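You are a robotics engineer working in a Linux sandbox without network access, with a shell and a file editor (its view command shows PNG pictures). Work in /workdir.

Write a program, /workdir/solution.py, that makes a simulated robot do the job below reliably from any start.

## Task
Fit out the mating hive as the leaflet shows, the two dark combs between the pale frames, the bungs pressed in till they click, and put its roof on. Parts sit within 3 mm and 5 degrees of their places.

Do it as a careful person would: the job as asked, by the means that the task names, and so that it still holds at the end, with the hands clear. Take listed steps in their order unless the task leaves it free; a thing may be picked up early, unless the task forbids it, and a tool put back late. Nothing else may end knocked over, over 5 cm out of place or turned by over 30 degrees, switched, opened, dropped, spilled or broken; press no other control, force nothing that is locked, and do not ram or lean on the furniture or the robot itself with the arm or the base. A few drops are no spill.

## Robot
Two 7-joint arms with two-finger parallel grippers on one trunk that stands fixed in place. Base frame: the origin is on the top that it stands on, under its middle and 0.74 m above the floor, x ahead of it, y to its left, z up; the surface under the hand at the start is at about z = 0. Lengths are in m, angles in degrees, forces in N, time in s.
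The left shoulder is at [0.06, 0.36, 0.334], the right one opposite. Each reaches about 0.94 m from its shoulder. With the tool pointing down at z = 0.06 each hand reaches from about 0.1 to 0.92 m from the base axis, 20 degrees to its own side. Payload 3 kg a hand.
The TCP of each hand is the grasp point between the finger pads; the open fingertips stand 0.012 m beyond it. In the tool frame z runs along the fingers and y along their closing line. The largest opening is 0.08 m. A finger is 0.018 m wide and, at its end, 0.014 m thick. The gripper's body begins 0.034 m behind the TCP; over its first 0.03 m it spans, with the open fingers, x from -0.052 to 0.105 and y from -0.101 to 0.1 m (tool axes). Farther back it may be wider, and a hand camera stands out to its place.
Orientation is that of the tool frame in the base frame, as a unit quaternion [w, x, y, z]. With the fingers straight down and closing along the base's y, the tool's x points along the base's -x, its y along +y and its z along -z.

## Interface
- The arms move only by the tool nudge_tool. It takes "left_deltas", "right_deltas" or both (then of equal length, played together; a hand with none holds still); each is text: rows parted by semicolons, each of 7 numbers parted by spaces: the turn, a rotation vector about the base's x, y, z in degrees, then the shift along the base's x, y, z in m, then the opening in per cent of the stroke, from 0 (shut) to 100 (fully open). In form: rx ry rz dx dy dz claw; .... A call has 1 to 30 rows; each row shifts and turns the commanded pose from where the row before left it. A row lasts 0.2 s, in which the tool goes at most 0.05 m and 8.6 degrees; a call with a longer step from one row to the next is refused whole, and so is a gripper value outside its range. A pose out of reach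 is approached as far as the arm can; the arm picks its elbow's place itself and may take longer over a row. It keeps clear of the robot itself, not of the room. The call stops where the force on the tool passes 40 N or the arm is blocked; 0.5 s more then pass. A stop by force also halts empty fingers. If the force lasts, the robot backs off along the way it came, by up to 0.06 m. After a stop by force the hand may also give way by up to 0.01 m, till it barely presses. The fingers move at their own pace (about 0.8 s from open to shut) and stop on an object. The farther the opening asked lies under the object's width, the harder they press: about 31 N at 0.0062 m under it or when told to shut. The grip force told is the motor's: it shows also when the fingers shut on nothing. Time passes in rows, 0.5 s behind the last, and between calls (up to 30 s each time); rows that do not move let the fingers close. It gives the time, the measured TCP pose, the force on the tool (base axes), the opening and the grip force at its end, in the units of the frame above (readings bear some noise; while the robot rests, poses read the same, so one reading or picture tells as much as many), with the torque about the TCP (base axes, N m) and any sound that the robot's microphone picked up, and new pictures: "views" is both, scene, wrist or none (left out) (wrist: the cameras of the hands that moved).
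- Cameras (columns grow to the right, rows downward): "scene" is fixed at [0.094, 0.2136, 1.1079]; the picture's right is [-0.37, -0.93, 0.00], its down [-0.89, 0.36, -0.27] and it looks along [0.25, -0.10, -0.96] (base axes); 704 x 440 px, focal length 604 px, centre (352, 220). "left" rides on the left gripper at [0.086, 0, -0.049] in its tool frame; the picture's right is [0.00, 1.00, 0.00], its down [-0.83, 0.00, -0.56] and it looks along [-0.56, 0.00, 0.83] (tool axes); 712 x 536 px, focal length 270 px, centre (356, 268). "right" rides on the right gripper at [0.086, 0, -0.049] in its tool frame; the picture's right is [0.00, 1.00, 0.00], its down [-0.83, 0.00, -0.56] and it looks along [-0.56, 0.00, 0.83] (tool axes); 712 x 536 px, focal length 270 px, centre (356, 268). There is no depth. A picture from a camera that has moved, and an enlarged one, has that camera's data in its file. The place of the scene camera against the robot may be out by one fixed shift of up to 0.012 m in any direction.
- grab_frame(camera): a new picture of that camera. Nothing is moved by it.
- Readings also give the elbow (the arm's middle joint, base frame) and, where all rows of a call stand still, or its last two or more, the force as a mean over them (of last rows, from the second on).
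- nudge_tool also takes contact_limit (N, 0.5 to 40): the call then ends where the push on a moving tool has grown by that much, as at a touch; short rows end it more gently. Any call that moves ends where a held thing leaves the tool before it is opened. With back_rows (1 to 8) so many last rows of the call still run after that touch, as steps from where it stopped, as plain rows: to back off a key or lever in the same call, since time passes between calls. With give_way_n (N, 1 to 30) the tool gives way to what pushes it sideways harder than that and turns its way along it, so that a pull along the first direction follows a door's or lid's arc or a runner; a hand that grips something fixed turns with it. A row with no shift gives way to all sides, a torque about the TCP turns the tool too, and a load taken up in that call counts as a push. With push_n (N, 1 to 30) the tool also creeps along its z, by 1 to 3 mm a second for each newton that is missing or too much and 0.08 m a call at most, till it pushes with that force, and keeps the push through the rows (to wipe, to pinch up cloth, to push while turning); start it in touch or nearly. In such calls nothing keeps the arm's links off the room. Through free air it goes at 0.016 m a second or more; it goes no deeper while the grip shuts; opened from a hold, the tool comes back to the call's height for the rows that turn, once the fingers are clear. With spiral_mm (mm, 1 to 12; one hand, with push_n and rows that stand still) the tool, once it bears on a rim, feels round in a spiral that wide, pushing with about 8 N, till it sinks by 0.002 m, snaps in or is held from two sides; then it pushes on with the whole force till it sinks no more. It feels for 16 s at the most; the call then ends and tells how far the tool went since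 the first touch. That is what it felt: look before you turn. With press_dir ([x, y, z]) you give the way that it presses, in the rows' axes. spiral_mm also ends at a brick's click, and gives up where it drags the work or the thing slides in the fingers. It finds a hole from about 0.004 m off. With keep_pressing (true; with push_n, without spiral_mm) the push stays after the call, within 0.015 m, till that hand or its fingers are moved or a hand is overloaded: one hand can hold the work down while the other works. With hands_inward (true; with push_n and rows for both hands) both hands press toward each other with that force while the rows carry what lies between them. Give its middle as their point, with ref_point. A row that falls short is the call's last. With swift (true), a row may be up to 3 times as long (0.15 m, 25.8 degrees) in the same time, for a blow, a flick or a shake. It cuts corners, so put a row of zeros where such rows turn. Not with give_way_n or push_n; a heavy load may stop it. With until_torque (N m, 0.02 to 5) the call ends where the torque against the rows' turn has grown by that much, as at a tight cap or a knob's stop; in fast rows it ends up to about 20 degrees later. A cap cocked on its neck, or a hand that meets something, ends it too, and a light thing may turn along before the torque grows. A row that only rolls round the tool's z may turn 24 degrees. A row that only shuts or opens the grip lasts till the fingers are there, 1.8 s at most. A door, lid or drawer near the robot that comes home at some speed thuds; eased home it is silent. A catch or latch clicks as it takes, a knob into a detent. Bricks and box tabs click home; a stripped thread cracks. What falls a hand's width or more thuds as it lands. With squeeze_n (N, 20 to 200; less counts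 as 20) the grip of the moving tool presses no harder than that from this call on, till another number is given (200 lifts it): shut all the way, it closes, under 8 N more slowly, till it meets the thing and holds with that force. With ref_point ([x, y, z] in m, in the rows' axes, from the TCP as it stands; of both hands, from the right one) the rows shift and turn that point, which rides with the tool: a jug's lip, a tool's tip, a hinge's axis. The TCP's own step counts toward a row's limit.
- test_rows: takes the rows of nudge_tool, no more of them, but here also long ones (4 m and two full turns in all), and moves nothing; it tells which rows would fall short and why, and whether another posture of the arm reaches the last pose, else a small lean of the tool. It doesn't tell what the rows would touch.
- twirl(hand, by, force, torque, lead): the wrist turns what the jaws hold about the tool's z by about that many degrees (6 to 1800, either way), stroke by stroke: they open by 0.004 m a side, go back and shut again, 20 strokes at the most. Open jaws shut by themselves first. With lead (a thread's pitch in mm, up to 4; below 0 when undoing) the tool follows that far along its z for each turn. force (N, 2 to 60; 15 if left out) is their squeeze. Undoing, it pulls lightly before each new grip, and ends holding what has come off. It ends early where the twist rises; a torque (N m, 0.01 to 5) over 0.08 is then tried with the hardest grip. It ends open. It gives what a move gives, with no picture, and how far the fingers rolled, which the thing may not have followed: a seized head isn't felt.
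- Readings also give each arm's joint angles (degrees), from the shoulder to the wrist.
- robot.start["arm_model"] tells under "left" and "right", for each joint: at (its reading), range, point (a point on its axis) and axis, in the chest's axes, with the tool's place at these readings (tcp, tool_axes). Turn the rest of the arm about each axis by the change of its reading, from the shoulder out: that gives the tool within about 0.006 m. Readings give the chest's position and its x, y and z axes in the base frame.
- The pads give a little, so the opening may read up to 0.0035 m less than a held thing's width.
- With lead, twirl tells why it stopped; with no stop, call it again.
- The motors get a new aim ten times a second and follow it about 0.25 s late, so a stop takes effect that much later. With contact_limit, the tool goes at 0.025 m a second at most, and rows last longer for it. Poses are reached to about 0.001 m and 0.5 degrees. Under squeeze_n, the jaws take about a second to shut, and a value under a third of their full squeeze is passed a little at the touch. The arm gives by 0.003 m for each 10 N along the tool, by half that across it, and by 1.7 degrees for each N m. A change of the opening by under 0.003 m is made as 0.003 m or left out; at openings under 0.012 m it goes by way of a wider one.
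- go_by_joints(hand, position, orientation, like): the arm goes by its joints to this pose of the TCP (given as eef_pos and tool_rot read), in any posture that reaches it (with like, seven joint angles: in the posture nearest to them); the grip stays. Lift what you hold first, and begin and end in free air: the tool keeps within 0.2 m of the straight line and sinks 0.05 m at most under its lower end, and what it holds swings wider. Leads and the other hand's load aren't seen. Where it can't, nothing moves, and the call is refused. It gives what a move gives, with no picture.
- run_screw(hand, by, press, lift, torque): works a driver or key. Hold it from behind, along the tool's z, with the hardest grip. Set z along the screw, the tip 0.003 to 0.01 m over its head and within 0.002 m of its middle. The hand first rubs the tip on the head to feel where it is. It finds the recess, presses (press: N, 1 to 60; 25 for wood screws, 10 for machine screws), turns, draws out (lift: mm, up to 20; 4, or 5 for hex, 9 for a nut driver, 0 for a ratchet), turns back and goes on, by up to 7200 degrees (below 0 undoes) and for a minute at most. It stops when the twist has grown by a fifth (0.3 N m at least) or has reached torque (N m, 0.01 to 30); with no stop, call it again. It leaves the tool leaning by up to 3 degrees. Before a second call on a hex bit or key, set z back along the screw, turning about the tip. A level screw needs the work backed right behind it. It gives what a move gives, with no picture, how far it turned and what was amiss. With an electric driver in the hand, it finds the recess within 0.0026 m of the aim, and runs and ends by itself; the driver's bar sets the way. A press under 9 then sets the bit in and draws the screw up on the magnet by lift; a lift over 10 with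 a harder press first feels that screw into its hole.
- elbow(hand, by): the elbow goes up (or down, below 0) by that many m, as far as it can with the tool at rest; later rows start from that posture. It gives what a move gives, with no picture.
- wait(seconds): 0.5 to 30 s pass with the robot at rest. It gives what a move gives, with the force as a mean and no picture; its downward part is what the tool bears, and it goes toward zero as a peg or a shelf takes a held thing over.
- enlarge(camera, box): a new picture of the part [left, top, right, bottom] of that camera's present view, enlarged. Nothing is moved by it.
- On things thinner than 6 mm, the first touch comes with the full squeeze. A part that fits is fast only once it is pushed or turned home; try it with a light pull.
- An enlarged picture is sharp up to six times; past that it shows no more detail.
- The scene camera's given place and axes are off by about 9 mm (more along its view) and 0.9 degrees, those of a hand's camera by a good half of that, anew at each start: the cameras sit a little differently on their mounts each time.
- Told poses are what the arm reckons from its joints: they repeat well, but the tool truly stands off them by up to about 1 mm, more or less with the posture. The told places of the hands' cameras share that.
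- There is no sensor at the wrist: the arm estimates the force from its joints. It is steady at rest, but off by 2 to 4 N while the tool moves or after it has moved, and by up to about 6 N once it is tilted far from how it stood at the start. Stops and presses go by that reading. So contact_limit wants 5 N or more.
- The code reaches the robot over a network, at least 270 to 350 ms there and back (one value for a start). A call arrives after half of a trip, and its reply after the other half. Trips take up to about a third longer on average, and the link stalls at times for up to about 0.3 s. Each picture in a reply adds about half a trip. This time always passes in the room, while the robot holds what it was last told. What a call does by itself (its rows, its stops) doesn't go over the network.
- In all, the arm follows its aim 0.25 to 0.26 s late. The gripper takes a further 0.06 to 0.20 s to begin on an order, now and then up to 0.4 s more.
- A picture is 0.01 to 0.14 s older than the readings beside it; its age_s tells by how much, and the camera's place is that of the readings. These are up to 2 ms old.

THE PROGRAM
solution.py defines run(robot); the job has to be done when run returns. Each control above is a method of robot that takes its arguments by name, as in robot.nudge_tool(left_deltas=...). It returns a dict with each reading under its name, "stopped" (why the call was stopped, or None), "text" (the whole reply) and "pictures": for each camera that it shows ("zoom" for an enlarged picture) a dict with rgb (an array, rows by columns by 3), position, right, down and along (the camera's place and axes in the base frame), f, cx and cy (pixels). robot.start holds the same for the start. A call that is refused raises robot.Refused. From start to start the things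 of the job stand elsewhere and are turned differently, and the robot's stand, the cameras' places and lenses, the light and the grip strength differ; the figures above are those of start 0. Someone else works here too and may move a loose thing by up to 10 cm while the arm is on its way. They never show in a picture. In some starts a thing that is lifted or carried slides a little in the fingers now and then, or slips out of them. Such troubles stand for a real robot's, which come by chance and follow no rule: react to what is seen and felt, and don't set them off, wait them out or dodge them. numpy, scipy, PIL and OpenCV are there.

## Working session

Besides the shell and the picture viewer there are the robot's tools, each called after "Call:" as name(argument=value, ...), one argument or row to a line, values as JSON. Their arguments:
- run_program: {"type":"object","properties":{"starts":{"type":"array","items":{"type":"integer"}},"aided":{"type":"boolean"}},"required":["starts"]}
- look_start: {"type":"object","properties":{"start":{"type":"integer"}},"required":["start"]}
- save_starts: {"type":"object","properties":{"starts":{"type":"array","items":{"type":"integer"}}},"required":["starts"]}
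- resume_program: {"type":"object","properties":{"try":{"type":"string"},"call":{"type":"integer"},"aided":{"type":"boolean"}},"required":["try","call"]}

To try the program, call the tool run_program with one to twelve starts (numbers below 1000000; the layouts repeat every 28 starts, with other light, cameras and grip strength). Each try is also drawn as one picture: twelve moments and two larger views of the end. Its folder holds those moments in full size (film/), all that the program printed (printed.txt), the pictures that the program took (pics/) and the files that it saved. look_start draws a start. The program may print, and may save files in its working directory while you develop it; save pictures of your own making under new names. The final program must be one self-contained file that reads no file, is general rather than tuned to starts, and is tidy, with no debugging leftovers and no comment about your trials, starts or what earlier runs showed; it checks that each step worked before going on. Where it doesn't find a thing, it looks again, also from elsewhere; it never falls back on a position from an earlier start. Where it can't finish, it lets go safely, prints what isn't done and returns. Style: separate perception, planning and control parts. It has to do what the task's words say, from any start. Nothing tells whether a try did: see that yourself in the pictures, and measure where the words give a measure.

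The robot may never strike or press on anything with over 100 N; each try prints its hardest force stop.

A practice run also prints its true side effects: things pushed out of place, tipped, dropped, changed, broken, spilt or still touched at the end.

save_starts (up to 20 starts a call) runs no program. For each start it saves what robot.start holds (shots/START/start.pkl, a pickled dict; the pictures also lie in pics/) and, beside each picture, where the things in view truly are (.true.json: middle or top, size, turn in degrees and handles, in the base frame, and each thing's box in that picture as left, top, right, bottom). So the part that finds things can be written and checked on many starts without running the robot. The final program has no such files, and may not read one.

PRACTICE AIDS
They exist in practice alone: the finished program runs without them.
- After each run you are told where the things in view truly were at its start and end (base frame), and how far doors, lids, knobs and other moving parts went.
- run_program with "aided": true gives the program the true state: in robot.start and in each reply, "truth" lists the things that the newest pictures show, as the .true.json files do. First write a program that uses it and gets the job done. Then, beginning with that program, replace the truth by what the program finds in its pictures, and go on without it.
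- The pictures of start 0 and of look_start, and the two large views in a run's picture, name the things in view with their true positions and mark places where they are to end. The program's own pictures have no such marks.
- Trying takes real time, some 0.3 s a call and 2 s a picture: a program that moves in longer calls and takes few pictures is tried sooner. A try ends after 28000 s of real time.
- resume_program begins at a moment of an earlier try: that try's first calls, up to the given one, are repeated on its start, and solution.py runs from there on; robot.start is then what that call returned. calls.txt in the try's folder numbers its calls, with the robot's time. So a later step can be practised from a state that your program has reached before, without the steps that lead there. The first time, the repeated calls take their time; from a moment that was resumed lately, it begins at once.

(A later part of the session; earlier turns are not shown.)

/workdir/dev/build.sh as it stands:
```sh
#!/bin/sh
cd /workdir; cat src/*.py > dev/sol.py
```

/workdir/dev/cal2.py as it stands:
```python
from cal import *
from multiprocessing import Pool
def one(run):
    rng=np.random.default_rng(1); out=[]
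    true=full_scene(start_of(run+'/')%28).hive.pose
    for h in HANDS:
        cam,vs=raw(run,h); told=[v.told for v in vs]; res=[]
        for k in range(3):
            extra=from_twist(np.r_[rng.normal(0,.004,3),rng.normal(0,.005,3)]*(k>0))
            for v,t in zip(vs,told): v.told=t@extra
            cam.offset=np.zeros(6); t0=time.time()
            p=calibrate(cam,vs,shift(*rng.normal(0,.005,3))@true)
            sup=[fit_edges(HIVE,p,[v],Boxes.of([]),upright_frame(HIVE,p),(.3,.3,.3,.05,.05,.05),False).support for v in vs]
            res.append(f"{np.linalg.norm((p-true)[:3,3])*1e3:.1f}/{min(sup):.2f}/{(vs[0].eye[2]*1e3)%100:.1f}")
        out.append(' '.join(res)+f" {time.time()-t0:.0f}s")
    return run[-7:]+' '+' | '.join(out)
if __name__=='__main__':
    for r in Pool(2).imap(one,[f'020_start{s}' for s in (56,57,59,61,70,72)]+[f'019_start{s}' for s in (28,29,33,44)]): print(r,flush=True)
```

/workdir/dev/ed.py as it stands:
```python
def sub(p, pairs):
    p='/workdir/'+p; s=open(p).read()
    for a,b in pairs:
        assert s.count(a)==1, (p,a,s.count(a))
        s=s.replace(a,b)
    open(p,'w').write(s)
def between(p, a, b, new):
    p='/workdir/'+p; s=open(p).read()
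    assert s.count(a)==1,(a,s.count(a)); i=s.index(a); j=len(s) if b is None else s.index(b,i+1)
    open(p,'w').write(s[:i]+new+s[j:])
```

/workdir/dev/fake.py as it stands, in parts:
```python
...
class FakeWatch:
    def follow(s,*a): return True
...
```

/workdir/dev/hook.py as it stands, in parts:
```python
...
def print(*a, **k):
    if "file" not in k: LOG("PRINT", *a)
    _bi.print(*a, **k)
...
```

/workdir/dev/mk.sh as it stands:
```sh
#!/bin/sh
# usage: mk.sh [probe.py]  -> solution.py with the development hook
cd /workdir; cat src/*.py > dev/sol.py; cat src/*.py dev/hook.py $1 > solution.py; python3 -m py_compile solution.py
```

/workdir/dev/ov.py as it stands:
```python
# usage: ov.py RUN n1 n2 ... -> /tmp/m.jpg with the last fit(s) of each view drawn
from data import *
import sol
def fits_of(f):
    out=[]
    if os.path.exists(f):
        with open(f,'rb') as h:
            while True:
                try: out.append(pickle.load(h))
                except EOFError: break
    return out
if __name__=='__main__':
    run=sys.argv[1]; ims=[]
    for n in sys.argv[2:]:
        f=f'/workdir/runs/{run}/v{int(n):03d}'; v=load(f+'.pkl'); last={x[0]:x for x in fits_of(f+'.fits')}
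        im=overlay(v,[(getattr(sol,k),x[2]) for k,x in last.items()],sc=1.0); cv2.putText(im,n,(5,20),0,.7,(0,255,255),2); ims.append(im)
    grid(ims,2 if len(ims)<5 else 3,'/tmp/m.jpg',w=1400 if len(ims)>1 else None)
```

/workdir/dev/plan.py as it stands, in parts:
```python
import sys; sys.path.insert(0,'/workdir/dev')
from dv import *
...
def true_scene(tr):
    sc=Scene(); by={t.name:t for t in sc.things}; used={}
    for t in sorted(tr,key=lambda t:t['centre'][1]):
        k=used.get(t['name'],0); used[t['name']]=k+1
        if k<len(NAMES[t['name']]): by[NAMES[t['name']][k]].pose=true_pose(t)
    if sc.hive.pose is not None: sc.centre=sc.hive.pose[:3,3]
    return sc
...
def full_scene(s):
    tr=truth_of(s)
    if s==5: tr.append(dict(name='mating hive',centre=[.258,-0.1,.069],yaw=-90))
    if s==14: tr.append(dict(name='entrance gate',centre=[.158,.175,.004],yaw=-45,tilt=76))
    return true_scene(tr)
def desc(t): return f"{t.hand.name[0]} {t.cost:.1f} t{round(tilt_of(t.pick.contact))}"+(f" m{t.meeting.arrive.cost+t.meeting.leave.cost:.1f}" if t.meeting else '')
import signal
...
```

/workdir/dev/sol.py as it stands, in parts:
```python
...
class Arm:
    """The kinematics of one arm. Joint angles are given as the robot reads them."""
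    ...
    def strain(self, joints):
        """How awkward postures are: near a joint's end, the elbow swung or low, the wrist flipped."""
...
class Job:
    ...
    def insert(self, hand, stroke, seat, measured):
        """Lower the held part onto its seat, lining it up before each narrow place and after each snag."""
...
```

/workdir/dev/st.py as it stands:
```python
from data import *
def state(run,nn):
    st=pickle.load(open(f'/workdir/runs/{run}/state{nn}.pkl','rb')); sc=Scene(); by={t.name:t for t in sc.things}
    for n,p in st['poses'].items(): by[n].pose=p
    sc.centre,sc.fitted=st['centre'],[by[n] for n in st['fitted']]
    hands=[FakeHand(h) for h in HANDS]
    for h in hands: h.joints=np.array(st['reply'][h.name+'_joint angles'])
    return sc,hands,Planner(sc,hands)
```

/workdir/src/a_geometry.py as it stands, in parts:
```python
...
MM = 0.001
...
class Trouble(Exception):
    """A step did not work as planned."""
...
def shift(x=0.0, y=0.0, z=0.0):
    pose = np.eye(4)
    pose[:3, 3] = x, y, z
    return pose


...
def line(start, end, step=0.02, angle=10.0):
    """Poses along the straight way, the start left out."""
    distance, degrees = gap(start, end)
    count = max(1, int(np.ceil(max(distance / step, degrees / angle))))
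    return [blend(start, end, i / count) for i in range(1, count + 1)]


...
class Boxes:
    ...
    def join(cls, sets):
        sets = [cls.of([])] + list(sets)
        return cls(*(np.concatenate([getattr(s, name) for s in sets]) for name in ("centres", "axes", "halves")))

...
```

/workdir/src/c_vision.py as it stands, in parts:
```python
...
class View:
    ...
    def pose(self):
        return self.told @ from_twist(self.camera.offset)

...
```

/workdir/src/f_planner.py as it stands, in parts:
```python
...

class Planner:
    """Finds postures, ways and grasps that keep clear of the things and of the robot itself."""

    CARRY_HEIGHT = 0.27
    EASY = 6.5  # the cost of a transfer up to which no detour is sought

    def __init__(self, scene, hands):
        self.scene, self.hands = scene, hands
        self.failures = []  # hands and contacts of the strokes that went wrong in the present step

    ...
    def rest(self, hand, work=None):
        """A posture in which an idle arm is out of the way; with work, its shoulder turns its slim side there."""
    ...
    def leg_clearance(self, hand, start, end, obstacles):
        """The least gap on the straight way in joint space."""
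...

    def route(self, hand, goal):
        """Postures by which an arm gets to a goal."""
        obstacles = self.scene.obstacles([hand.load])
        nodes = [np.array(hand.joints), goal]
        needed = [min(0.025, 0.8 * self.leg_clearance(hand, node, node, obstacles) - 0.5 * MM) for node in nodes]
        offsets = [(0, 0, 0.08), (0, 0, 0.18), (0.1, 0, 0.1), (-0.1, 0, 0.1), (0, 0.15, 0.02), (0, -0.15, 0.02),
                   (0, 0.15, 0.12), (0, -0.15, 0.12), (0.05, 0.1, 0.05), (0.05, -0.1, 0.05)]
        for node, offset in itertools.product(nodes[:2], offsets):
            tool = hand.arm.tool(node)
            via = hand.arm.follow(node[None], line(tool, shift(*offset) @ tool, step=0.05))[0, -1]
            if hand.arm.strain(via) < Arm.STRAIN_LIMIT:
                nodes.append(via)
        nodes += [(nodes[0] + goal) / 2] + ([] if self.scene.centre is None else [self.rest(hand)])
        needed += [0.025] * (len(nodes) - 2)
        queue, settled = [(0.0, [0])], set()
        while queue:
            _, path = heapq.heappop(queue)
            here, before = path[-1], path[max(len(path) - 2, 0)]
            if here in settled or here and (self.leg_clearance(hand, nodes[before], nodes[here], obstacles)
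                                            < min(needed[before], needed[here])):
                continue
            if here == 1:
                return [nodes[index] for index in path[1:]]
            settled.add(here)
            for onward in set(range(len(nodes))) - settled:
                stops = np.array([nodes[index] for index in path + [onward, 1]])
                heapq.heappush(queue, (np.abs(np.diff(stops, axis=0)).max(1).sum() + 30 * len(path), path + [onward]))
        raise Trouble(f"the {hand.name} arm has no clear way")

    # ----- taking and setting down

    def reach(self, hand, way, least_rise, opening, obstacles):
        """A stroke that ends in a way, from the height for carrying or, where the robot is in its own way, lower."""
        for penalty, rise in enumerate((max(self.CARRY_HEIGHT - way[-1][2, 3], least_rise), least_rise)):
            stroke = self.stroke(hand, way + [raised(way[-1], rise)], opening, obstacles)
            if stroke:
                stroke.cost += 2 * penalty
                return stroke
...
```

```bash
cd /workdir/dev; cat > /tmp/e.py <<'E'
import sys; sys.path.insert(0,'/workdir/dev')
from ed import *
between('src/f_planner.py','    def route(self, hand, goal):','    # ----- taking and setting down','''    def vias(self, hand, ends):
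        """Postures to pass through: first some beside the ends of a way, then batches of random ones."""
        offsets = [(0, 0, 0.08), (0, 0, 0.18), (0.1, 0, 0.1), (-0.1, 0, 0.1), (0, 0.15, 0.02), (0, -0.15, 0.02),
                   (0, 0.15, 0.12), (0, -0.15, 0.12), (0.05, 0.1, 0.05), (0.05, -0.1, 0.05)]
        beside = [hand.arm.follow(end[None], line(tool, shift(*offset) @ tool, step=0.05))[0, -1]
                  for end, tool in zip(ends, hand.arm.tool(ends)) for offset in offsets]
        yield beside + [ends.mean(0)] + ([] if self.scene.centre is None else [self.rest(hand)])
        for _ in range(3):
            shares = np.clip(self.random.uniform(-0.5, 1.5, (40, 1)), 0, 1)
            scatter = self.random.uniform(5, 25, (40, 1)) * self.random.standard_normal((40, 7))
            yield ends[0] + shares * (ends[1] - ends[0]) + scatter

    def route(self, hand, goal):
        """Postures by which an arm gets to a goal."""
        obstacles, nodes = self.scene.obstacles([hand.load]), [np.array(hand.joints), goal]

        @lru_cache(None)
        def room(one, two):
            return self.leg_clearance(hand, nodes[one], nodes[two], obstacles)

        def passable(one, two):
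            tightest = min(room(one, one), room(two, two))
            return room(one, two) >= min(0.023, tightest - 0.2 * abs(tightest) - 0.5 * MM)

        for vias in self.vias(hand, np.array(nodes)) if room(1, 1) > MM else ():
            if passable(0, 1):
                return [goal]
            nodes += [via for via in vias if hand.arm.strain(via) < 1.5 * Arm.STRAIN_LIMIT
                      and self.leg_clearance(hand, via, via, obstacles) > 0.015]
            path = shortest_path(np.array(nodes), passable)
            if path:
                return [nodes[index] for index in path[1:]]
        raise Trouble(f"the {hand.name} arm has no clear way")

''')
sub('src/f_planner.py',[('''class Planner:
''','''def shortest_path(nodes, passable):
    """The indices of the shortest chain of postures from the first to the second, or None."""
    queue, settled = [(0.0, [0])], set()
    while queue:
        _, path = heapq.heappop(queue)
        here = path[-1]
        if here in settled or here and not passable(path[-2], here):
            continue
        if here == 1:
            return path
        settled.add(here)
        for onward in set(range(len(nodes))) - settled:
            length = np.abs(np.diff(nodes[path + [onward, 1]], axis=0)).max(1).sum()
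            heapq.heappush(queue, (length + 30 * len(path), path + [onward]))
    return None


class Planner:
'''),
('''        self.failures = []  # hands''','''        self.random = np.random.default_rng(0)
        self.failures = []  # hands''')])
sub('dev/plan.py',[('''    return true_scene(tr)
def desc''','''    if s==19: tr.append(dict(name='crown board',centre=[.2,-.42,.013],yaw=0,foot_top_z=[0,.026]))
    if s==20: tr.append(dict(name='cork bung',centre=[.3,.3,.012],yaw=0,foot_top_z=[0,.023]))
    return true_scene(tr)
def desc''')])
E
python3 /tmp/e.py; sh build.sh; python3 - <<'E'
import sys; sys.path.insert(0,'/workdir/dev')
from plan import *
for s in (19,20): print(s,[(t.name[:8],t.pose[:2,3].round(2).tolist()) for t in full_scene(s).things])
E
OMP_NUM_THREADS=1 timeout 560 python3 fake.py 0 | cut -c1-330
```

```text
19 [('hive', [0.33, 0.0]), ('leaflet', [0.64, 0.0]), ('roof', [0.5, -0.32]), ('excluder', [0.51, 0.28]), ('first co', [0.51, 0.32]), ('second c', [0.51, 0.36]), ('first pa', [0.51, 0.4]), ('second p', [0.51, 0.44]), ('rack', [0.51, 0.34]), ('crown bo', [0.2, -0.42]), ('feeder', [0.19, 0.21]), ('first bu', [0.26, 0.31]), ('second b', [0.35, 0.35]), ('gate', [0.43, 0.01])]
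20 [('hive', [0.33, -0.1]), ('leaflet', [0.64, -0.07]), ('roof', [0.53, -0.37]), ('excluder', [0.53, 0.16]), ('first co', [0.53, 0.2]), ('second c', [0.52, 0.24]), ('first pa', [0.52, 0.28]), ('second p', [0.52, 0.32]), ('rack', [0.53, 0.22]), ('crown bo', [0.32, -0.47]), ('feeder', [0.24, 0.15]), ('first bu', [0.38, 0.2]), ('second b', [0.3, 0.3]), ('gate', [0.58, -0.13])]
0 16s go=38 OK | 
1 8s go=37 LIMIT left [ -81.  -68.  109.  144.  101.   49. -215.] | LIMIT left [ -85.  -72.  115.  140.  108.   47. -218.] | LIMIT left [ -85.  -72.  115.  140.  108.   47. -218.] | LIMIT left [ -83.  -69.  111.  143.  103.   48. -216.] | OK | 
2 7s go=37 OK | 
3 7s go=41 OK | 
4 18s go=37 OK | 
5 16s go=42 OK | 
6 11s go=37 OK | 
7 12s go=40 OK | 
8 11s go=37 OK | 
9 25s go=49 OK | 
10 13s go=44 OK | 
11 13s go=38 OK | 
12 8s go=35 OK | 
13 14s go=41 LIMIT left [ 179.   40. -135.  156.   32.   59.  -69.] | OK | 
14 13s go=46 OK | 
15 10s go=42 OK | 
16 18s go=38 OK | 
17 6s go=36 OK | 
18 12s go=41 OK | 
19 12s go=40 OK | 
20 8s go=41 OK | 
21 11s go=40 OK | 
22 18s go=50 OK | 
23 10s go=35 OK | 
24 10s go=34 OK | 
25 7s go=35 OK | 
26 8s go=37 OK | 
27 9s go=41 OK | 
```

```bash
cd /workdir/dev; sh mk.sh
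cat > sum.sh <<'E'
#!/bin/sh
# usage: sum.sh RUNNO -> odd events per start
cd /workdir; for d in runs/$1_start*; do python3 - $d <<'P'
import re,sys,numpy as np
d=sys.argv[1]; part=''; out=[]; n=''
for l in open(d+'/log.txt'):
    if l.startswith('===='): part=l.split('(')[0][5:].strip()
    if l.startswith('#'): n=l.split()[0]
    if l.startswith('PRINT') and 'fitted out' not in l: out.append(f"{n} {l[6:].strip()[:70]}")
    if '40 N' in l: out.append(f"{n} 40N in {part}")
    if 'thud' in l or 'REFUSED' in l: out.append(f"{n} {'thud' if 'thud' in l else 'refused'} {part}")
    m=re.search(r'fit (\w+) s=(2|8) sup=([\d.]+) n=(\d+) d=\[(.*?)\] r=\[(.*?)\]',l)
    if m and float(m[3])>.75 and np.linalg.norm(np.array(m[5].split(),float))>4: out.append(f"{n} slid {m[1]} {np.array(m[5].split(),float).round()}")
    if l.startswith('STEP insert'): k=0
    if 'TOUCH' in l and "8.0}" in l:
        k+=1
        if k==2: out.append(f"{n} snag {part}")
print(d[-9:],' | '.join(out)[:700])
P
done
E
sh sum.sh 020 | cut -c1-250
```

```text
0_start56 #257 snag crown board
0_start57 #28 gate: the gate is not where it was | #37 gate: the gate is not where it was | #96 snag excluder | #201 slid COMB [-5.  0. -9.] | #204 slid COMB [ 4. -1. -1.] | #296 first bung: the first bung is not where it was | #309 slid BUNG [ 0.  2
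0_start59 #64 snag gate | #117 snag feeder | #144 feeder: the feeder doesn't go in | #155 snag feeder | #181 feeder: the feeder doesn't go in | #192 snag feeder | #210 slid FEEDER [-4.  1.  0.] | #218 feeder: the feeder doesn't go in | #229 snag feed
0_start61 #232 40N in crown board | #268 first bung: the first bung is not where it was | #310 snag second bung
0_start70 #24 gate: the right arm has no clear way | #26 gate: the right arm has no clear way | #31 gate: the right hand was stopped: out of reach | #37 gate: the right hand was stopped: out of reach | #50 refused gate | #285 snag crown board | #296 
0_start72 #47 gate: the gate is not where it was | #56 gate: the gate is not where it was | #65 gate: the gate is not where it was | #74 gate: the gate is not where it was | #83 gate: the gate is not where it was | #92 gate: the gate is not where it 
```

Call:
run_program(
  starts=[87,88,92,93,94,96,97,98,100,102,106,111],
)

```text
start 87: the program ran to its end; ended at 595 s after 302 calls; force stops 0; side effects: none; picture: runs/021_start87/film.png
truly, at the start (base frame, m): foundation frame middle [0.479, 0.185, 0.058], turned -86.0 degrees; comb frame middle [0.485, 0.105, 0.058], turned -86.0 degrees; comb frame middle [0.487, 0.065, 0.058], turned -86.0 degrees; foundation frame middle [0.482, 0.145, 0.058], turned -86.0 degrees; queen excluder middle [0.49, 0.025, 0.064], turned -86.0 degrees; entrance gate middle [0.304, 0.25, 0.004], turned 59.0 degrees; syrup feeder middle [0.512, -0.264, 0.053], turned -49.0 degrees; crown board middle [0.196, -0.53, 0.013], turned 5.0 degrees; hive roof middle [0.512, -0.5, 0.032], turned -90.0 degrees; cork bung middle [0.328, 0.034, 0.012], turned -101.0 degrees; cork bung middle [0.322, 0.099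, 0.012], turned 82.0 degrees; frame rack middle [0.486, 0.085, 0.014], turned -86.0 degrees; leaflet middle [0.738, -0.238, 0.133], turned -90.0 degrees; mating hive middle [0.308, -0.2, 0.069], turned -90.0 degrees
truly, at the end (base frame, m): foundation frame middle [0.325, -0.109, 0.074], turned -90.0 degrees; entrance gate middle [0.231, -0.2, 0.062], turned -90.0 degrees; crown board middle [0.326, -0.201, 0.138], turned 90.0 degrees; hive roof middle [0.325, -0.202, 0.153], turned 90.0 degrees; cork bung middle [0.326, -0.276, 0.138], turned -42.0 degrees; cork bung middle [0.326, -0.126, 0.138], turned 24.0 degrees
The hive is fitted out.

start 88: the program ran to its end; ended at 683 s after 349 calls; force stops 0; side effects: none; picture: runs/021_start88/film.png
truly, at the start (base frame, m): foundation frame middle [0.457, 0.271, 0.058], turned -92.0 degrees; comb frame middle [0.454, 0.191, 0.058], turned -92.0 degrees; comb frame middle [0.453, 0.151, 0.058], turned -92.0 degrees; foundation frame middle [0.456, 0.231, 0.058], turned -92.0 degrees; queen excluder middle [0.451, 0.111, 0.064], turned -92.0 degrees; entrance gate middle [0.577, -0.062, 0.004], turned -17.0 degrees; syrup feeder middle [0.345, 0.403, 0.053], turned 102.0 degrees; crown board middle [0.241, -0.388, 0.013], turned 114.0 degrees; hive roof middle [0.513, -0.411, 0.032], turned -95.0 degrees; cork bung middle [0.269, 0.139, 0.012], turned -81.0 degrees; cork bung middle [0.296, 0.252, 0.012], turned -92.0 degrees; leaflet middle [0.734, -0.1, 0.133], turned -90.0 degrees; frame rack middle [0.453, 0.171, 0.014], turned -92.0 degrees; mating hive middle [0.308, -0.1, 0.069], turned -90.0 degrees
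truly, at the end (base frame, m): foundation frame middle [0.325, -0.117, 0.074], turned 90.0 degrees; comb frame middle [0.326, -0.045, 0.074], turned 90.0 degrees; comb frame middle [0.326, -0.082, 0.074], turned 90.0 degrees; foundation frame middle [0.325, -0.009, 0.074], turned 90.0 degrees; queen excluder middle [0.326, -0.143, 0.068], turned -90.0 degrees; entrance gate middle [0.23, -0.101, 0.062], turned -90.0 degrees; syrup feeder middle [0.325, -0.181, 0.065], turned 90.0 degrees; crown board middle [0.324, -0.101, 0.138], turned -90.0 degrees; hive roof middle [0.325, -0.102, 0.153], turned -90.0 degrees; cork bung middle [0.324, -0.026, 0.138], turned -159.0 degrees; cork bung middle [0.324, -0.176, 0.138], turned 102.0 degrees
feeder: the feeder is not where it was
crown board: the crown board slipped out of the right hand
The hive is fitted out.

start 92: the program ran to its end; ended at 314 s after 142 calls; force stops 0; side effects: none; picture: runs/021_start92/film.png
truly, at the start (base frame, m): foundation frame middle [0.556, 0.517, 0.058], turned -117.0 degrees; comb frame middle [0.52, 0.446, 0.058], turned -117.0 degrees; comb frame middle [0.502, 0.41, 0.058], turned -117.0 degrees; foundation frame middle [0.538, 0.482, 0.058], turned -117.0 degrees; queen excluder middle [0.484, 0.375, 0.064], turned -117.0 degrees; entrance gate middle [0.505, -0.007, 0.004], turned 174.0 degrees; syrup feeder middle [0.246, 0.315, 0.053], turned -95.0 degrees; crown board middle [0.208, -0.16, 0.013], turned -11.0 degrees; hive roof middle [0.514, -0.23, 0.032], turned -96.0 degrees; cork bung middle [0.24, 0.419, 0.012], turned -75.0 degrees; cork bung middle [0.302, 0.405, 0.012], turned -124.0 degrees; mating hive middle [0.307, 0.1, 0.069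], turned -90.0 degrees; leaflet middle [0.734, 0.1, 0.133], turned -90.0 degrees; frame rack middle [0.511, 0.428, 0.014], turned -117.0 degrees
truly, at the end (base frame, m): foundation frame middle [0.556, 0.517, 0.058], turned -117.0 degrees; comb frame middle [0.52, 0.446, 0.058], turned -117.0 degrees; comb frame middle [0.502, 0.41, 0.058], turned -117.0 degrees; foundation frame middle [0.538, 0.482, 0.058], turned -117.0 degrees; queen excluder middle [0.324, 0.058, 0.068], turned -90.0 degrees; entrance gate middle [0.23, 0.1, 0.062], turned -90.0 degrees; syrup feeder middle [0.233, 0.331, 0.053], turned -97.0 degrees; crown board middle [0.208, -0.16, 0.013], turned -11.0 degrees; hive roof middle [0.514, -0.23, 0.032], turned -96.0 degrees; cork bung middle [0.24, 0.419, 0.012], turned -75.0 degrees; cork bung middle [0.302, 0.405, 0.012], turned -124.0 degrees; frame rack middle [0.511, 0.428, 0.014], turned -117.0 degrees
feeder: the right arm has no clear way
feeder: the right hand can't reach its aim
feeder: the right hand can't reach its aim
feeder: the right hand can't reach its aim
feeder: the feeder slipped out of the right hand
feeder: there is no way to take the feeder to its seat
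feeder: there is no way to take the feeder to its seat
feeder: there is no way to take the feeder to its seat
Stopped: the feeder could not be fitted.
Not done: feeder, first comb, second comb, first pale frame, second pale frame, crown board, first bung, second bung, roof.

start 93: the program ran to its end; ended at 194 s after 84 calls; force stops 0; side effects: mh gate is still touched; picture: runs/021_start93/film.png
truly, at the start (base frame, m): foundation frame middle [0.461, 0.159, 0.058], turned -81.0 degrees; comb frame middle [0.474, 0.08, 0.058], turned -81.0 degrees; comb frame middle [0.48, 0.041, 0.058], turned -81.0 degrees; foundation frame middle [0.468, 0.12, 0.058], turned -81.0 degrees; queen excluder middle [0.486, 0.001, 0.064], turned -81.0 degrees; entrance gate middle [0.552, -0.29, 0.004], turned 1.0 degrees; syrup feeder middle [0.437, -0.241, 0.053], turned -156.0 degrees; crown board middle [0.194, -0.519, 0.013], turned 12.0 degrees; hive roof middle [0.469, -0.553, 0.032], turned -95.0 degrees; cork bung middle [0.335, -0.025, 0.012], turned -98.0 degrees; cork bung middle [0.254, 0.058, 0.012], turned -32.0 degrees; leaflet middle [0.684, -0.25, 0.133], turned -90.0 degrees; frame rack middle [0.477, 0.061, 0.014], turned -81.0 degrees; mating hive middle [0.258, -0.25, 0.069], turned -90.0 degrees
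truly, at the end (base frame, m): foundation frame middle [0.461, 0.159, 0.058], turned -81.0 degrees; comb frame middle [0.474, 0.08, 0.058], turned -81.0 degrees; comb frame middle [0.48, 0.041, 0.058], turned -81.0 degrees; foundation frame middle [0.468, 0.12, 0.058], turned -81.0 degrees; queen excluder middle [0.486, 0.001, 0.064], turned -81.0 degrees; entrance gate middle [0.379, 0.36, 0.369], turned -90.0 degrees; syrup feeder middle [0.44, 0.351, 0.053], turned -90.0 degrees; crown board middle [0.194, -0.519, 0.013], turned 12.0 degrees; hive roof middle [0.469, -0.553, 0.032], turned -95.0 degrees; cork bung middle [0.335, -0.025, 0.012], turned -98.0 degrees; cork bung middle [0.254, 0.058, 0.012], turned -32.0 degrees
gate: the left arm has no clear way
gate: the left arm has no clear way
gate: the left arm has no clear way
gate: the left arm has no clear way
gate: there is no way to put the gate back
gate: there is no way to put the gate back
gate: there is no way to put the gate back
Stopped: the gate could not be fitted.
left hand: there is no way to put the gate back
Not done: gate, excluder, feeder, first comb, second comb, first pale frame, second pale frame, crown board, first bung, second bung, roof.

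start 94: the program ran to its end; ended at 192 s after 78 calls; force stops 0; side effects: none; picture: runs/021_start94/film.png
truly, at the start (base frame, m): foundation frame middle [0.446, 0.168, 0.058], turned -74.0 degrees; comb frame middle [0.468, 0.091, 0.058], turned -74.0 degrees; comb frame middle [0.478, 0.052, 0.058], turned -74.0 degrees; foundation frame middle [0.457, 0.129, 0.058], turned -74.0 degrees; queen excluder middle [0.489, 0.013, 0.064], turned -74.0 degrees; entrance gate middle [0.194, -0.01, 0.004], turned 167.0 degrees; syrup feeder middle [0.42, -0.251, 0.053], turned 171.0 degrees; crown board middle [0.243, -0.543, 0.013], turned -79.0 degrees; hive roof middle [0.469, -0.534, 0.032], turned -87.0 degrees; cork bung middle [0.346, 0.021, 0.012], turned -90.0 degrees; cork bung middle [0.275, 0.028, 0.012], turned -75.0 degrees; leaflet middle [0.684, -0.25, 0.133], turned -90.0 degrees; mating hive middle [0.258, -0.25, 0.069], turned -90.0 degrees; frame rack middle [0.473, 0.071, 0.014], turned -74.0 degrees
truly, at the end (base frame, m): foundation frame middle [0.446, 0.168, 0.058], turned -74.0 degrees; comb frame middle [0.468, 0.091, 0.058], turned -74.0 degrees; comb frame middle [0.478, 0.052, 0.058], turned -74.0 degrees; foundation frame middle [0.457, 0.129, 0.058], turned -74.0 degrees; queen excluder middle [0.489, 0.013, 0.064], turned -74.0 degrees; entrance gate middle [0.6, 0.354, 0.012], turned -1.0 degrees; syrup feeder middle [0.42, -0.251, 0.053], turned 171.0 degrees; crown board middle [0.243, -0.543, 0.013], turned -79.0 degrees; hive roof middle [0.469, -0.534, 0.032], turned -87.0 degrees; cork bung middle [0.346, 0.021, 0.012], turned -90.0 degrees; cork bung middle [0.275, 0.028, 0.012], turned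 -75.0 degrees
gate: the left arm has no clear way
gate: the left arm has no clear way
gate: the left arm has no clear way
gate: the left arm has no clear way
gate: there is no way to take the gate to its seat
gate: there is no way to take the gate to its seat
gate: there is no way to take the gate to its seat
Stopped: the gate could not be fitted.
Not done: gate, excluder, feeder, first comb, second comb, first pale frame, second pale frame, crown board, first bung, second bung, roof.

start 96: the program ran to its end; ended at 158 s after 64 calls; force stops 0; side effects: none; picture: runs/021_start96/film.png
truly, at the start (base frame, m): foundation frame middle [0.48, 0.159, 0.058], turned -93.0 degrees; comb frame middle [0.475, 0.079, 0.058], turned -93.0 degrees; comb frame middle [0.473, 0.039, 0.058], turned -93.0 degrees; foundation frame middle [0.477, 0.119, 0.058], turned -93.0 degrees; queen excluder middle [0.471, -0.001, 0.064], turned -93.0 degrees; entrance gate middle [0.533, -0.235, 0.004], turned -163.0 degrees; syrup feeder middle [0.215, -0.038, 0.053], turned -71.0 degrees; crown board middle [0.228, -0.552, 0.013], turned -69.0 degrees; hive roof middle [0.49, -0.538, 0.032], turned -83.0 degrees; cork bung middle [0.355, 0.066, 0.012], turned -94.0 degrees; leaflet middle [0.723, -0.292, 0.133], turned -87.0 degrees; frame rack middle [0.474, 0.059, 0.014], turned -93.0 degrees; mating hive middle [0.308, -0.25, 0.069], turned -90.0 degrees
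truly, at the end (base frame, m): foundation frame middle [0.48, 0.159, 0.058], turned -93.0 degrees; comb frame middle [0.475, 0.079, 0.058], turned -93.0 degrees; comb frame middle [0.473, 0.039, 0.058], turned -93.0 degrees; foundation frame middle [0.477, 0.119, 0.058], turned -93.0 degrees; queen excluder middle [0.471, -0.001, 0.064], turned -93.0 degrees; entrance gate middle [0.641, 0.343, 0.012], turned -180.0 degrees; syrup feeder middle [0.215, -0.038, 0.053], turned -71.0 degrees; crown board middle [0.228, -0.552, 0.013], turned -69.0 degrees; hive roof middle [0.49, -0.538, 0.032], turned -83.0 degrees; cork bung middle [0.355, 0.066, 0.012], turned -94.0 degrees
gate: the left arm has no clear way
gate: the left arm has no clear way
gate: the left arm has no clear way
gate: the left arm has no clear way
gate: there is no way to take the gate to its seat
gate: there is no way to take the gate to its seat
gate: there is no way to take the gate to its seat
Stopped: the gate could not be fitted.
Not done: gate, excluder, feeder, first comb, second comb, first pale frame, second pale frame, crown board, first bung, second bung, roof.

start 97: the program ran to its end; ended at 630 s after 316 calls; force stops 0; side effects: none; picture: runs/021_start97/film.png
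truly, at the start (base frame, m): foundation frame middle [0.531, 0.294, 0.058], turned -90.0 degrees; comb frame middle [0.531, 0.214, 0.058], turned -90.0 degrees; comb frame middle [0.531, 0.174, 0.058], turned -90.0 degrees; foundation frame middle [0.531, 0.254, 0.058], turned -90.0 degrees; queen excluder middle [0.53, 0.134, 0.064], turned -90.0 degrees; entrance gate middle [0.303, 0.358, 0.004], turned 126.0 degrees; syrup feeder middle [0.512, -0.051, 0.053], turned 79.0 degrees; crown board middle [0.275, -0.451, 0.013], turned -128.0 degrees; hive roof middle [0.521, -0.371, 0.032], turned -88.0 degrees; cork bung middle [0.316, 0.108, 0.012], turned -88.0 degrees; cork bung middle [0.275, 0.174, 0.012], turned -105.0 degrees; frame rack middle [0.531, 0.194, 0.014], turned -90.0 degrees; leaflet middle [0.734, -0.1, 0.133], turned -90.0 degrees
truly, at the end (base frame, m): entrance gate middle [0.23, -0.101, 0.062], turned -90.0 degrees; crown board middle [0.325, -0.102, 0.138], turned 90.0 degrees; hive roof middle [0.325, -0.102, 0.153], turned -90.0 degrees; cork bung middle [0.325, -0.027, 0.138], turned -41.0 degrees; cork bung middle [0.325, -0.177, 0.138], turned -175.0 degrees
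The hive is fitted out.

start 98: the program ran to its end; ended at 388 s after 169 calls; force stops 0; side effects: none; picture: runs/021_start98/film.png
truly, at the start (base frame, m): foundation frame middle [0.478, 0.343, 0.058], turned -91.0 degrees; comb frame middle [0.476, 0.263, 0.058], turned -91.0 degrees; comb frame middle [0.475, 0.223, 0.058], turned -91.0 degrees; foundation frame middle [0.477, 0.303, 0.058], turned -91.0 degrees; queen excluder middle [0.475, 0.183, 0.064], turned -91.0 degrees; entrance gate middle [0.158, 0.175, 0.004], turned -45.0 degrees; syrup feeder middle [0.45, 0.041, 0.053], turned 100.0 degrees; crown board middle [0.239, -0.385, 0.013], turned -92.0 degrees; hive roof middle [0.444, -0.343, 0.032], turned -86.0 degrees; cork bung middle [0.345, 0.191, 0.012], turned -116.0 degrees; cork bung middle [0.299, 0.34, 0.012], turned 42.0 degrees; leaflet middle [0.676, -0.033, 0.133], turned -88.0 degrees; mating hive middle [0.258, -0.05, 0.069], turned -90.0 degrees; frame rack middle [0.476, 0.243, 0.014], turned -91.0 degrees
truly, at the end (base frame, m): foundation frame middle [0.478, 0.343, 0.058], turned -91.0 degrees; comb frame middle [0.476, 0.263, 0.058], turned -91.0 degrees; comb frame middle [0.475, 0.223, 0.058], turned -91.0 degrees; foundation frame middle [0.477, 0.303, 0.058], turned -91.0 degrees; queen excluder middle [0.276, -0.092, 0.068], turned 90.0 degrees; entrance gate middle [0.181, -0.051, 0.062], turned -89.0 degrees; syrup feeder middle [0.464, -0.026, 0.032], turned -99.0 degrees; crown board middle [0.239, -0.385, 0.013], turned -92.0 degrees; hive roof middle [0.444, -0.343, 0.032], turned -86.0 degrees; cork bung middle [0.345, 0.191, 0.012], turned -116.0 degrees; cork bung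 middle [0.299, 0.34, 0.012], turned 42.0 degrees; frame rack middle [0.476, 0.243, 0.014], turned -91.0 degrees
gate: the right arm has no clear way
gate: the right arm has no clear way
feeder: the feeder slipped out of the right hand
feeder: the feeder isn't found
feeder: the feeder isn't found
feeder: the feeder isn't found
Stopped: the feeder could not be fitted.
Not done: feeder, first comb, second comb, first pale frame, second pale frame, crown board, first bung, second bung, roof.

start 100: the program ran to its end; ended at 696 s after 355 calls; force stops 0; side effects: none; picture: runs/021_start100/film.png
truly, at the start (base frame, m): foundation frame middle [0.547, 0.428, 0.058], turned -110.0 degrees; comb frame middle [0.52, 0.352, 0.058], turned -110.0 degrees; comb frame middle [0.506, 0.315, 0.058], turned -110.0 degrees; foundation frame middle [0.533, 0.39, 0.058], turned -110.0 degrees; queen excluder middle [0.493, 0.277, 0.064], turned -110.0 degrees; entrance gate middle [0.469, -0.018, 0.012], turned -13.0 degrees; syrup feeder middle [0.548, -0.038, 0.053], turned 170.0 degrees; crown board middle [0.269, -0.227, 0.013], turned 0.0 degrees; hive roof middle [0.511, -0.347, 0.032], turned -90.0 degrees; cork bung middle [0.373, 0.231, 0.012], turned -69.0 degrees; cork bung middle [0.264, 0.353, 0.012], turned -93.0 degrees; leaflet middle [0.734, 0.0, 0.133], turned -90.0 degrees; frame rack middle [0.513, 0.334, 0.014], turned -110.0 degrees; mating hive middle [0.308, 0.0, 0.069], turned -90.0 degrees
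truly, at the end (base frame, m): entrance gate middle [0.231, 0.0, 0.062], turned -90.0 degrees; crown board middle [0.325, 0.0, 0.138], turned 90.0 degrees; hive roof middle [0.325, -0.001, 0.153], turned -90.0 degrees; cork bung middle [0.326, 0.075, 0.138], turned -82.0 degrees; cork bung middle [0.325, -0.075, 0.138], turned -33.0 degrees; frame rack middle [0.513, 0.333, 0.014], turned -110.0 degrees
The hive is fitted out.

start 102: the program ran to its end; ended at 664 s after 331 calls; force stops 0; side effects: none; picture: runs/021_start102/film.png
truly, at the start (base frame, m): foundation frame middle [0.514, 0.485, 0.058], turned -93.0 degrees; comb frame middle [0.509, 0.405, 0.058], turned -93.0 degrees; comb frame middle [0.507, 0.365, 0.058], turned -93.0 degrees; foundation frame middle [0.511, 0.445, 0.058], turned -93.0 degrees; queen excluder middle [0.505, 0.325, 0.064], turned -93.0 degrees; entrance gate middle [0.282, 0.295, 0.004], turned -100.0 degrees; syrup feeder middle [0.491, 0.155, 0.053], turned 94.0 degrees; crown board middle [0.242, -0.163, 0.013], turned 168.0 degrees; hive roof middle [0.519, -0.178, 0.032], turned -91.0 degrees; cork bung middle [0.362, 0.412, 0.012], turned 63.0 degrees; cork bung middle [0.26, 0.51, 0.012], turned -51.0 degrees; leaflet middle [0.731, 0.079, 0.133], turned -90.0 degrees; mating hive middle [0.307, 0.1, 0.069], turned -90.0 degrees; frame rack middle [0.508, 0.385, 0.014], turned -93.0 degrees
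truly, at the end (base frame, m): entrance gate middle [0.231, 0.099, 0.062], turned -90.0 degrees; crown board middle [0.326, 0.099, 0.138], turned -90.0 degrees; hive roof middle [0.325, 0.098, 0.153], turned -90.0 degrees; cork bung middle [0.326, 0.024, 0.138], turned 37.0 degrees; cork bung middle [0.326, 0.174, 0.138], turned -68.0 degrees
The hive is fitted out.

start 106: the program ran to its end; ended at 218 s after 89 calls; force stops 0; side effects: none; picture: runs/021_start106/film.png
truly, at the start (base frame, m): foundation frame middle [0.418, 0.158, 0.058], turned -93.0 degrees; comb frame middle [0.413, 0.078, 0.058], turned -93.0 degrees; comb frame middle [0.411, 0.038, 0.058], turned -93.0 degrees; foundation frame middle [0.415, 0.118, 0.058], turned -93.0 degrees; queen excluder middle [0.408, -0.002, 0.064], turned -93.0 degrees; entrance gate middle [0.6, 0.056, 0.004], turned -84.0 degrees; syrup feeder middle [0.159, -0.005, 0.053], turned 127.0 degrees; crown board middle [0.156, -0.551, 0.013], turned 3.0 degrees; hive roof middle [0.459, -0.557, 0.032], turned 89.0 degrees; cork bung middle [0.269, 0.032, 0.012], turned -90.0 degrees; cork bung middle [0.271, 0.113, 0.012], turned 64.0 degrees; mating hive middle [0.258, -0.25, 0.069], turned -90.0 degrees; leaflet middle [0.672, -0.247, 0.133], turned -91.0 degrees; frame rack middle [0.412, 0.058, 0.014], turned -93.0 degrees
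truly, at the end (base frame, m): foundation frame middle [0.418, 0.158, 0.058], turned -93.0 degrees; comb frame middle [0.413, 0.078, 0.058], turned -93.0 degrees; comb frame middle [0.411, 0.038, 0.058], turned -93.0 degrees; foundation frame middle [0.415, 0.118, 0.058], turned -93.0 degrees; queen excluder middle [0.408, -0.002, 0.064], turned -93.0 degrees; entrance gate middle [0.6, 0.35, 0.012], turned -180.0 degrees; syrup feeder middle [0.159, -0.005, 0.053], turned 127.0 degrees; crown board middle [0.156, -0.551, 0.013], turned 3.0 degrees; hive roof middle [0.459, -0.557, 0.032], turned 89.0 degrees; cork bung middle [0.269, 0.032, 0.012], turned -90.0 degrees; cork bung middle [0.271, 0.113, 0.012], turned 64.0 degrees
gate: the leaflet is not where it was
gate: the left arm has no clear way
gate: the left arm has no clear way
gate: the left arm has no clear way
gate: the left arm has no clear way
gate: there is no way to take the gate to its seat
gate: there is no way to take the gate to its seat
gate: there is no way to take the gate to its seat
Stopped: the gate could not be fitted.
Not done: gate, excluder, feeder, first comb, second comb, first pale frame, second pale frame, crown board, first bung, second bung, roof.

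start 111: the program ran to its end; ended at 394 s after 173 calls; force stops 0; side effects: none; picture: runs/021_start111/film.png
truly, at the start (base frame, m): foundation frame middle [0.42, 0.163, 0.058], turned -82.0 degrees; comb frame middle [0.431, 0.084, 0.058], turned -82.0 degrees; comb frame middle [0.437, 0.045, 0.058], turned -82.0 degrees; foundation frame middle [0.425, 0.124, 0.058], turned -82.0 degrees; queen excluder middle [0.442, 0.005, 0.064], turned -82.0 degrees; entrance gate middle [0.465, -0.201, 0.004], turned -123.0 degrees; syrup feeder middle [0.426, -0.298, 0.053], turned -178.0 degrees; crown board middle [0.198, -0.529, 0.013], turned -12.0 degrees; hive roof middle [0.471, -0.526, 0.032], turned -93.0 degrees; cork bung middle [0.206, -0.028, 0.012], turned -109.0 degrees; cork bung middle [0.179, 0.04, 0.012], turned -87.0 degrees; frame rack middle [0.434, 0.064, 0.014], turned -82.0 degrees; mating hive middle [0.258, -0.25, 0.069], turned -90.0 degrees; leaflet middle [0.684, -0.25, 0.133], turned -90.0 degrees
truly, at the end (base frame, m): foundation frame middle [0.42, 0.163, 0.058], turned -82.0 degrees; comb frame middle [0.431, 0.084, 0.058], turned -82.0 degrees; comb frame middle [0.437, 0.045, 0.058], turned -82.0 degrees; foundation frame middle [0.425, 0.124, 0.058], turned -82.0 degrees; queen excluder middle [0.442, 0.005, 0.064], turned -82.0 degrees; entrance gate middle [0.521, 0.345, 0.012], turned 0.0 degrees; syrup feeder middle [0.426, -0.298, 0.053], turned -178.0 degrees; crown board middle [0.198, -0.529, 0.013], turned -12.0 degrees; hive roof middle [0.471, -0.526, 0.032], turned -93.0 degrees; cork bung middle [0.206, -0.028, 0.012], turned -109.0 degrees; cork bung middle [0.179, 0.04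, 0.012], turned -87.0 degrees
gate: the left arm has no clear way
gate: the left arm has no clear way
gate: the left arm has no clear way
gate: the left arm has no clear way
gate: the gate slipped out of the left hand
gate: the left arm has no clear way
gate: the left arm has no clear way
gate: the left arm has no clear way
gate: the left arm has no clear way
gate: the left arm has no clear way
gate: the left arm has no clear way
Stopped: the gate could not be fitted.
Not done: gate, excluder, feeder, first comb, second comb, first pale frame, second pale frame, crown board, first bung, second bung, roof.
```

```bash
cd /workdir; ls; wc -l src/*.py; ls runs | tail -20
```

```text
__pycache__
dev
pics
runs
shots
solution.py
src
start0
   195 src/a_geometry.py
   363 src/b_things.py
   295 src/c_vision.py
   165 src/d_detect.py
   110 src/e_arm.py
   446 src/f_planner.py
   156 src/g_control.py
   373 src/h_job.py
  2103 total
019_start33
019_start44
020_start56
020_start57
020_start59
020_start61
020_start70
020_start72
021_start100
021_start102
021_start106
021_start111
021_start87
021_start88
021_start92
021_start93
021_start94
021_start96
021_start97
021_start98
```

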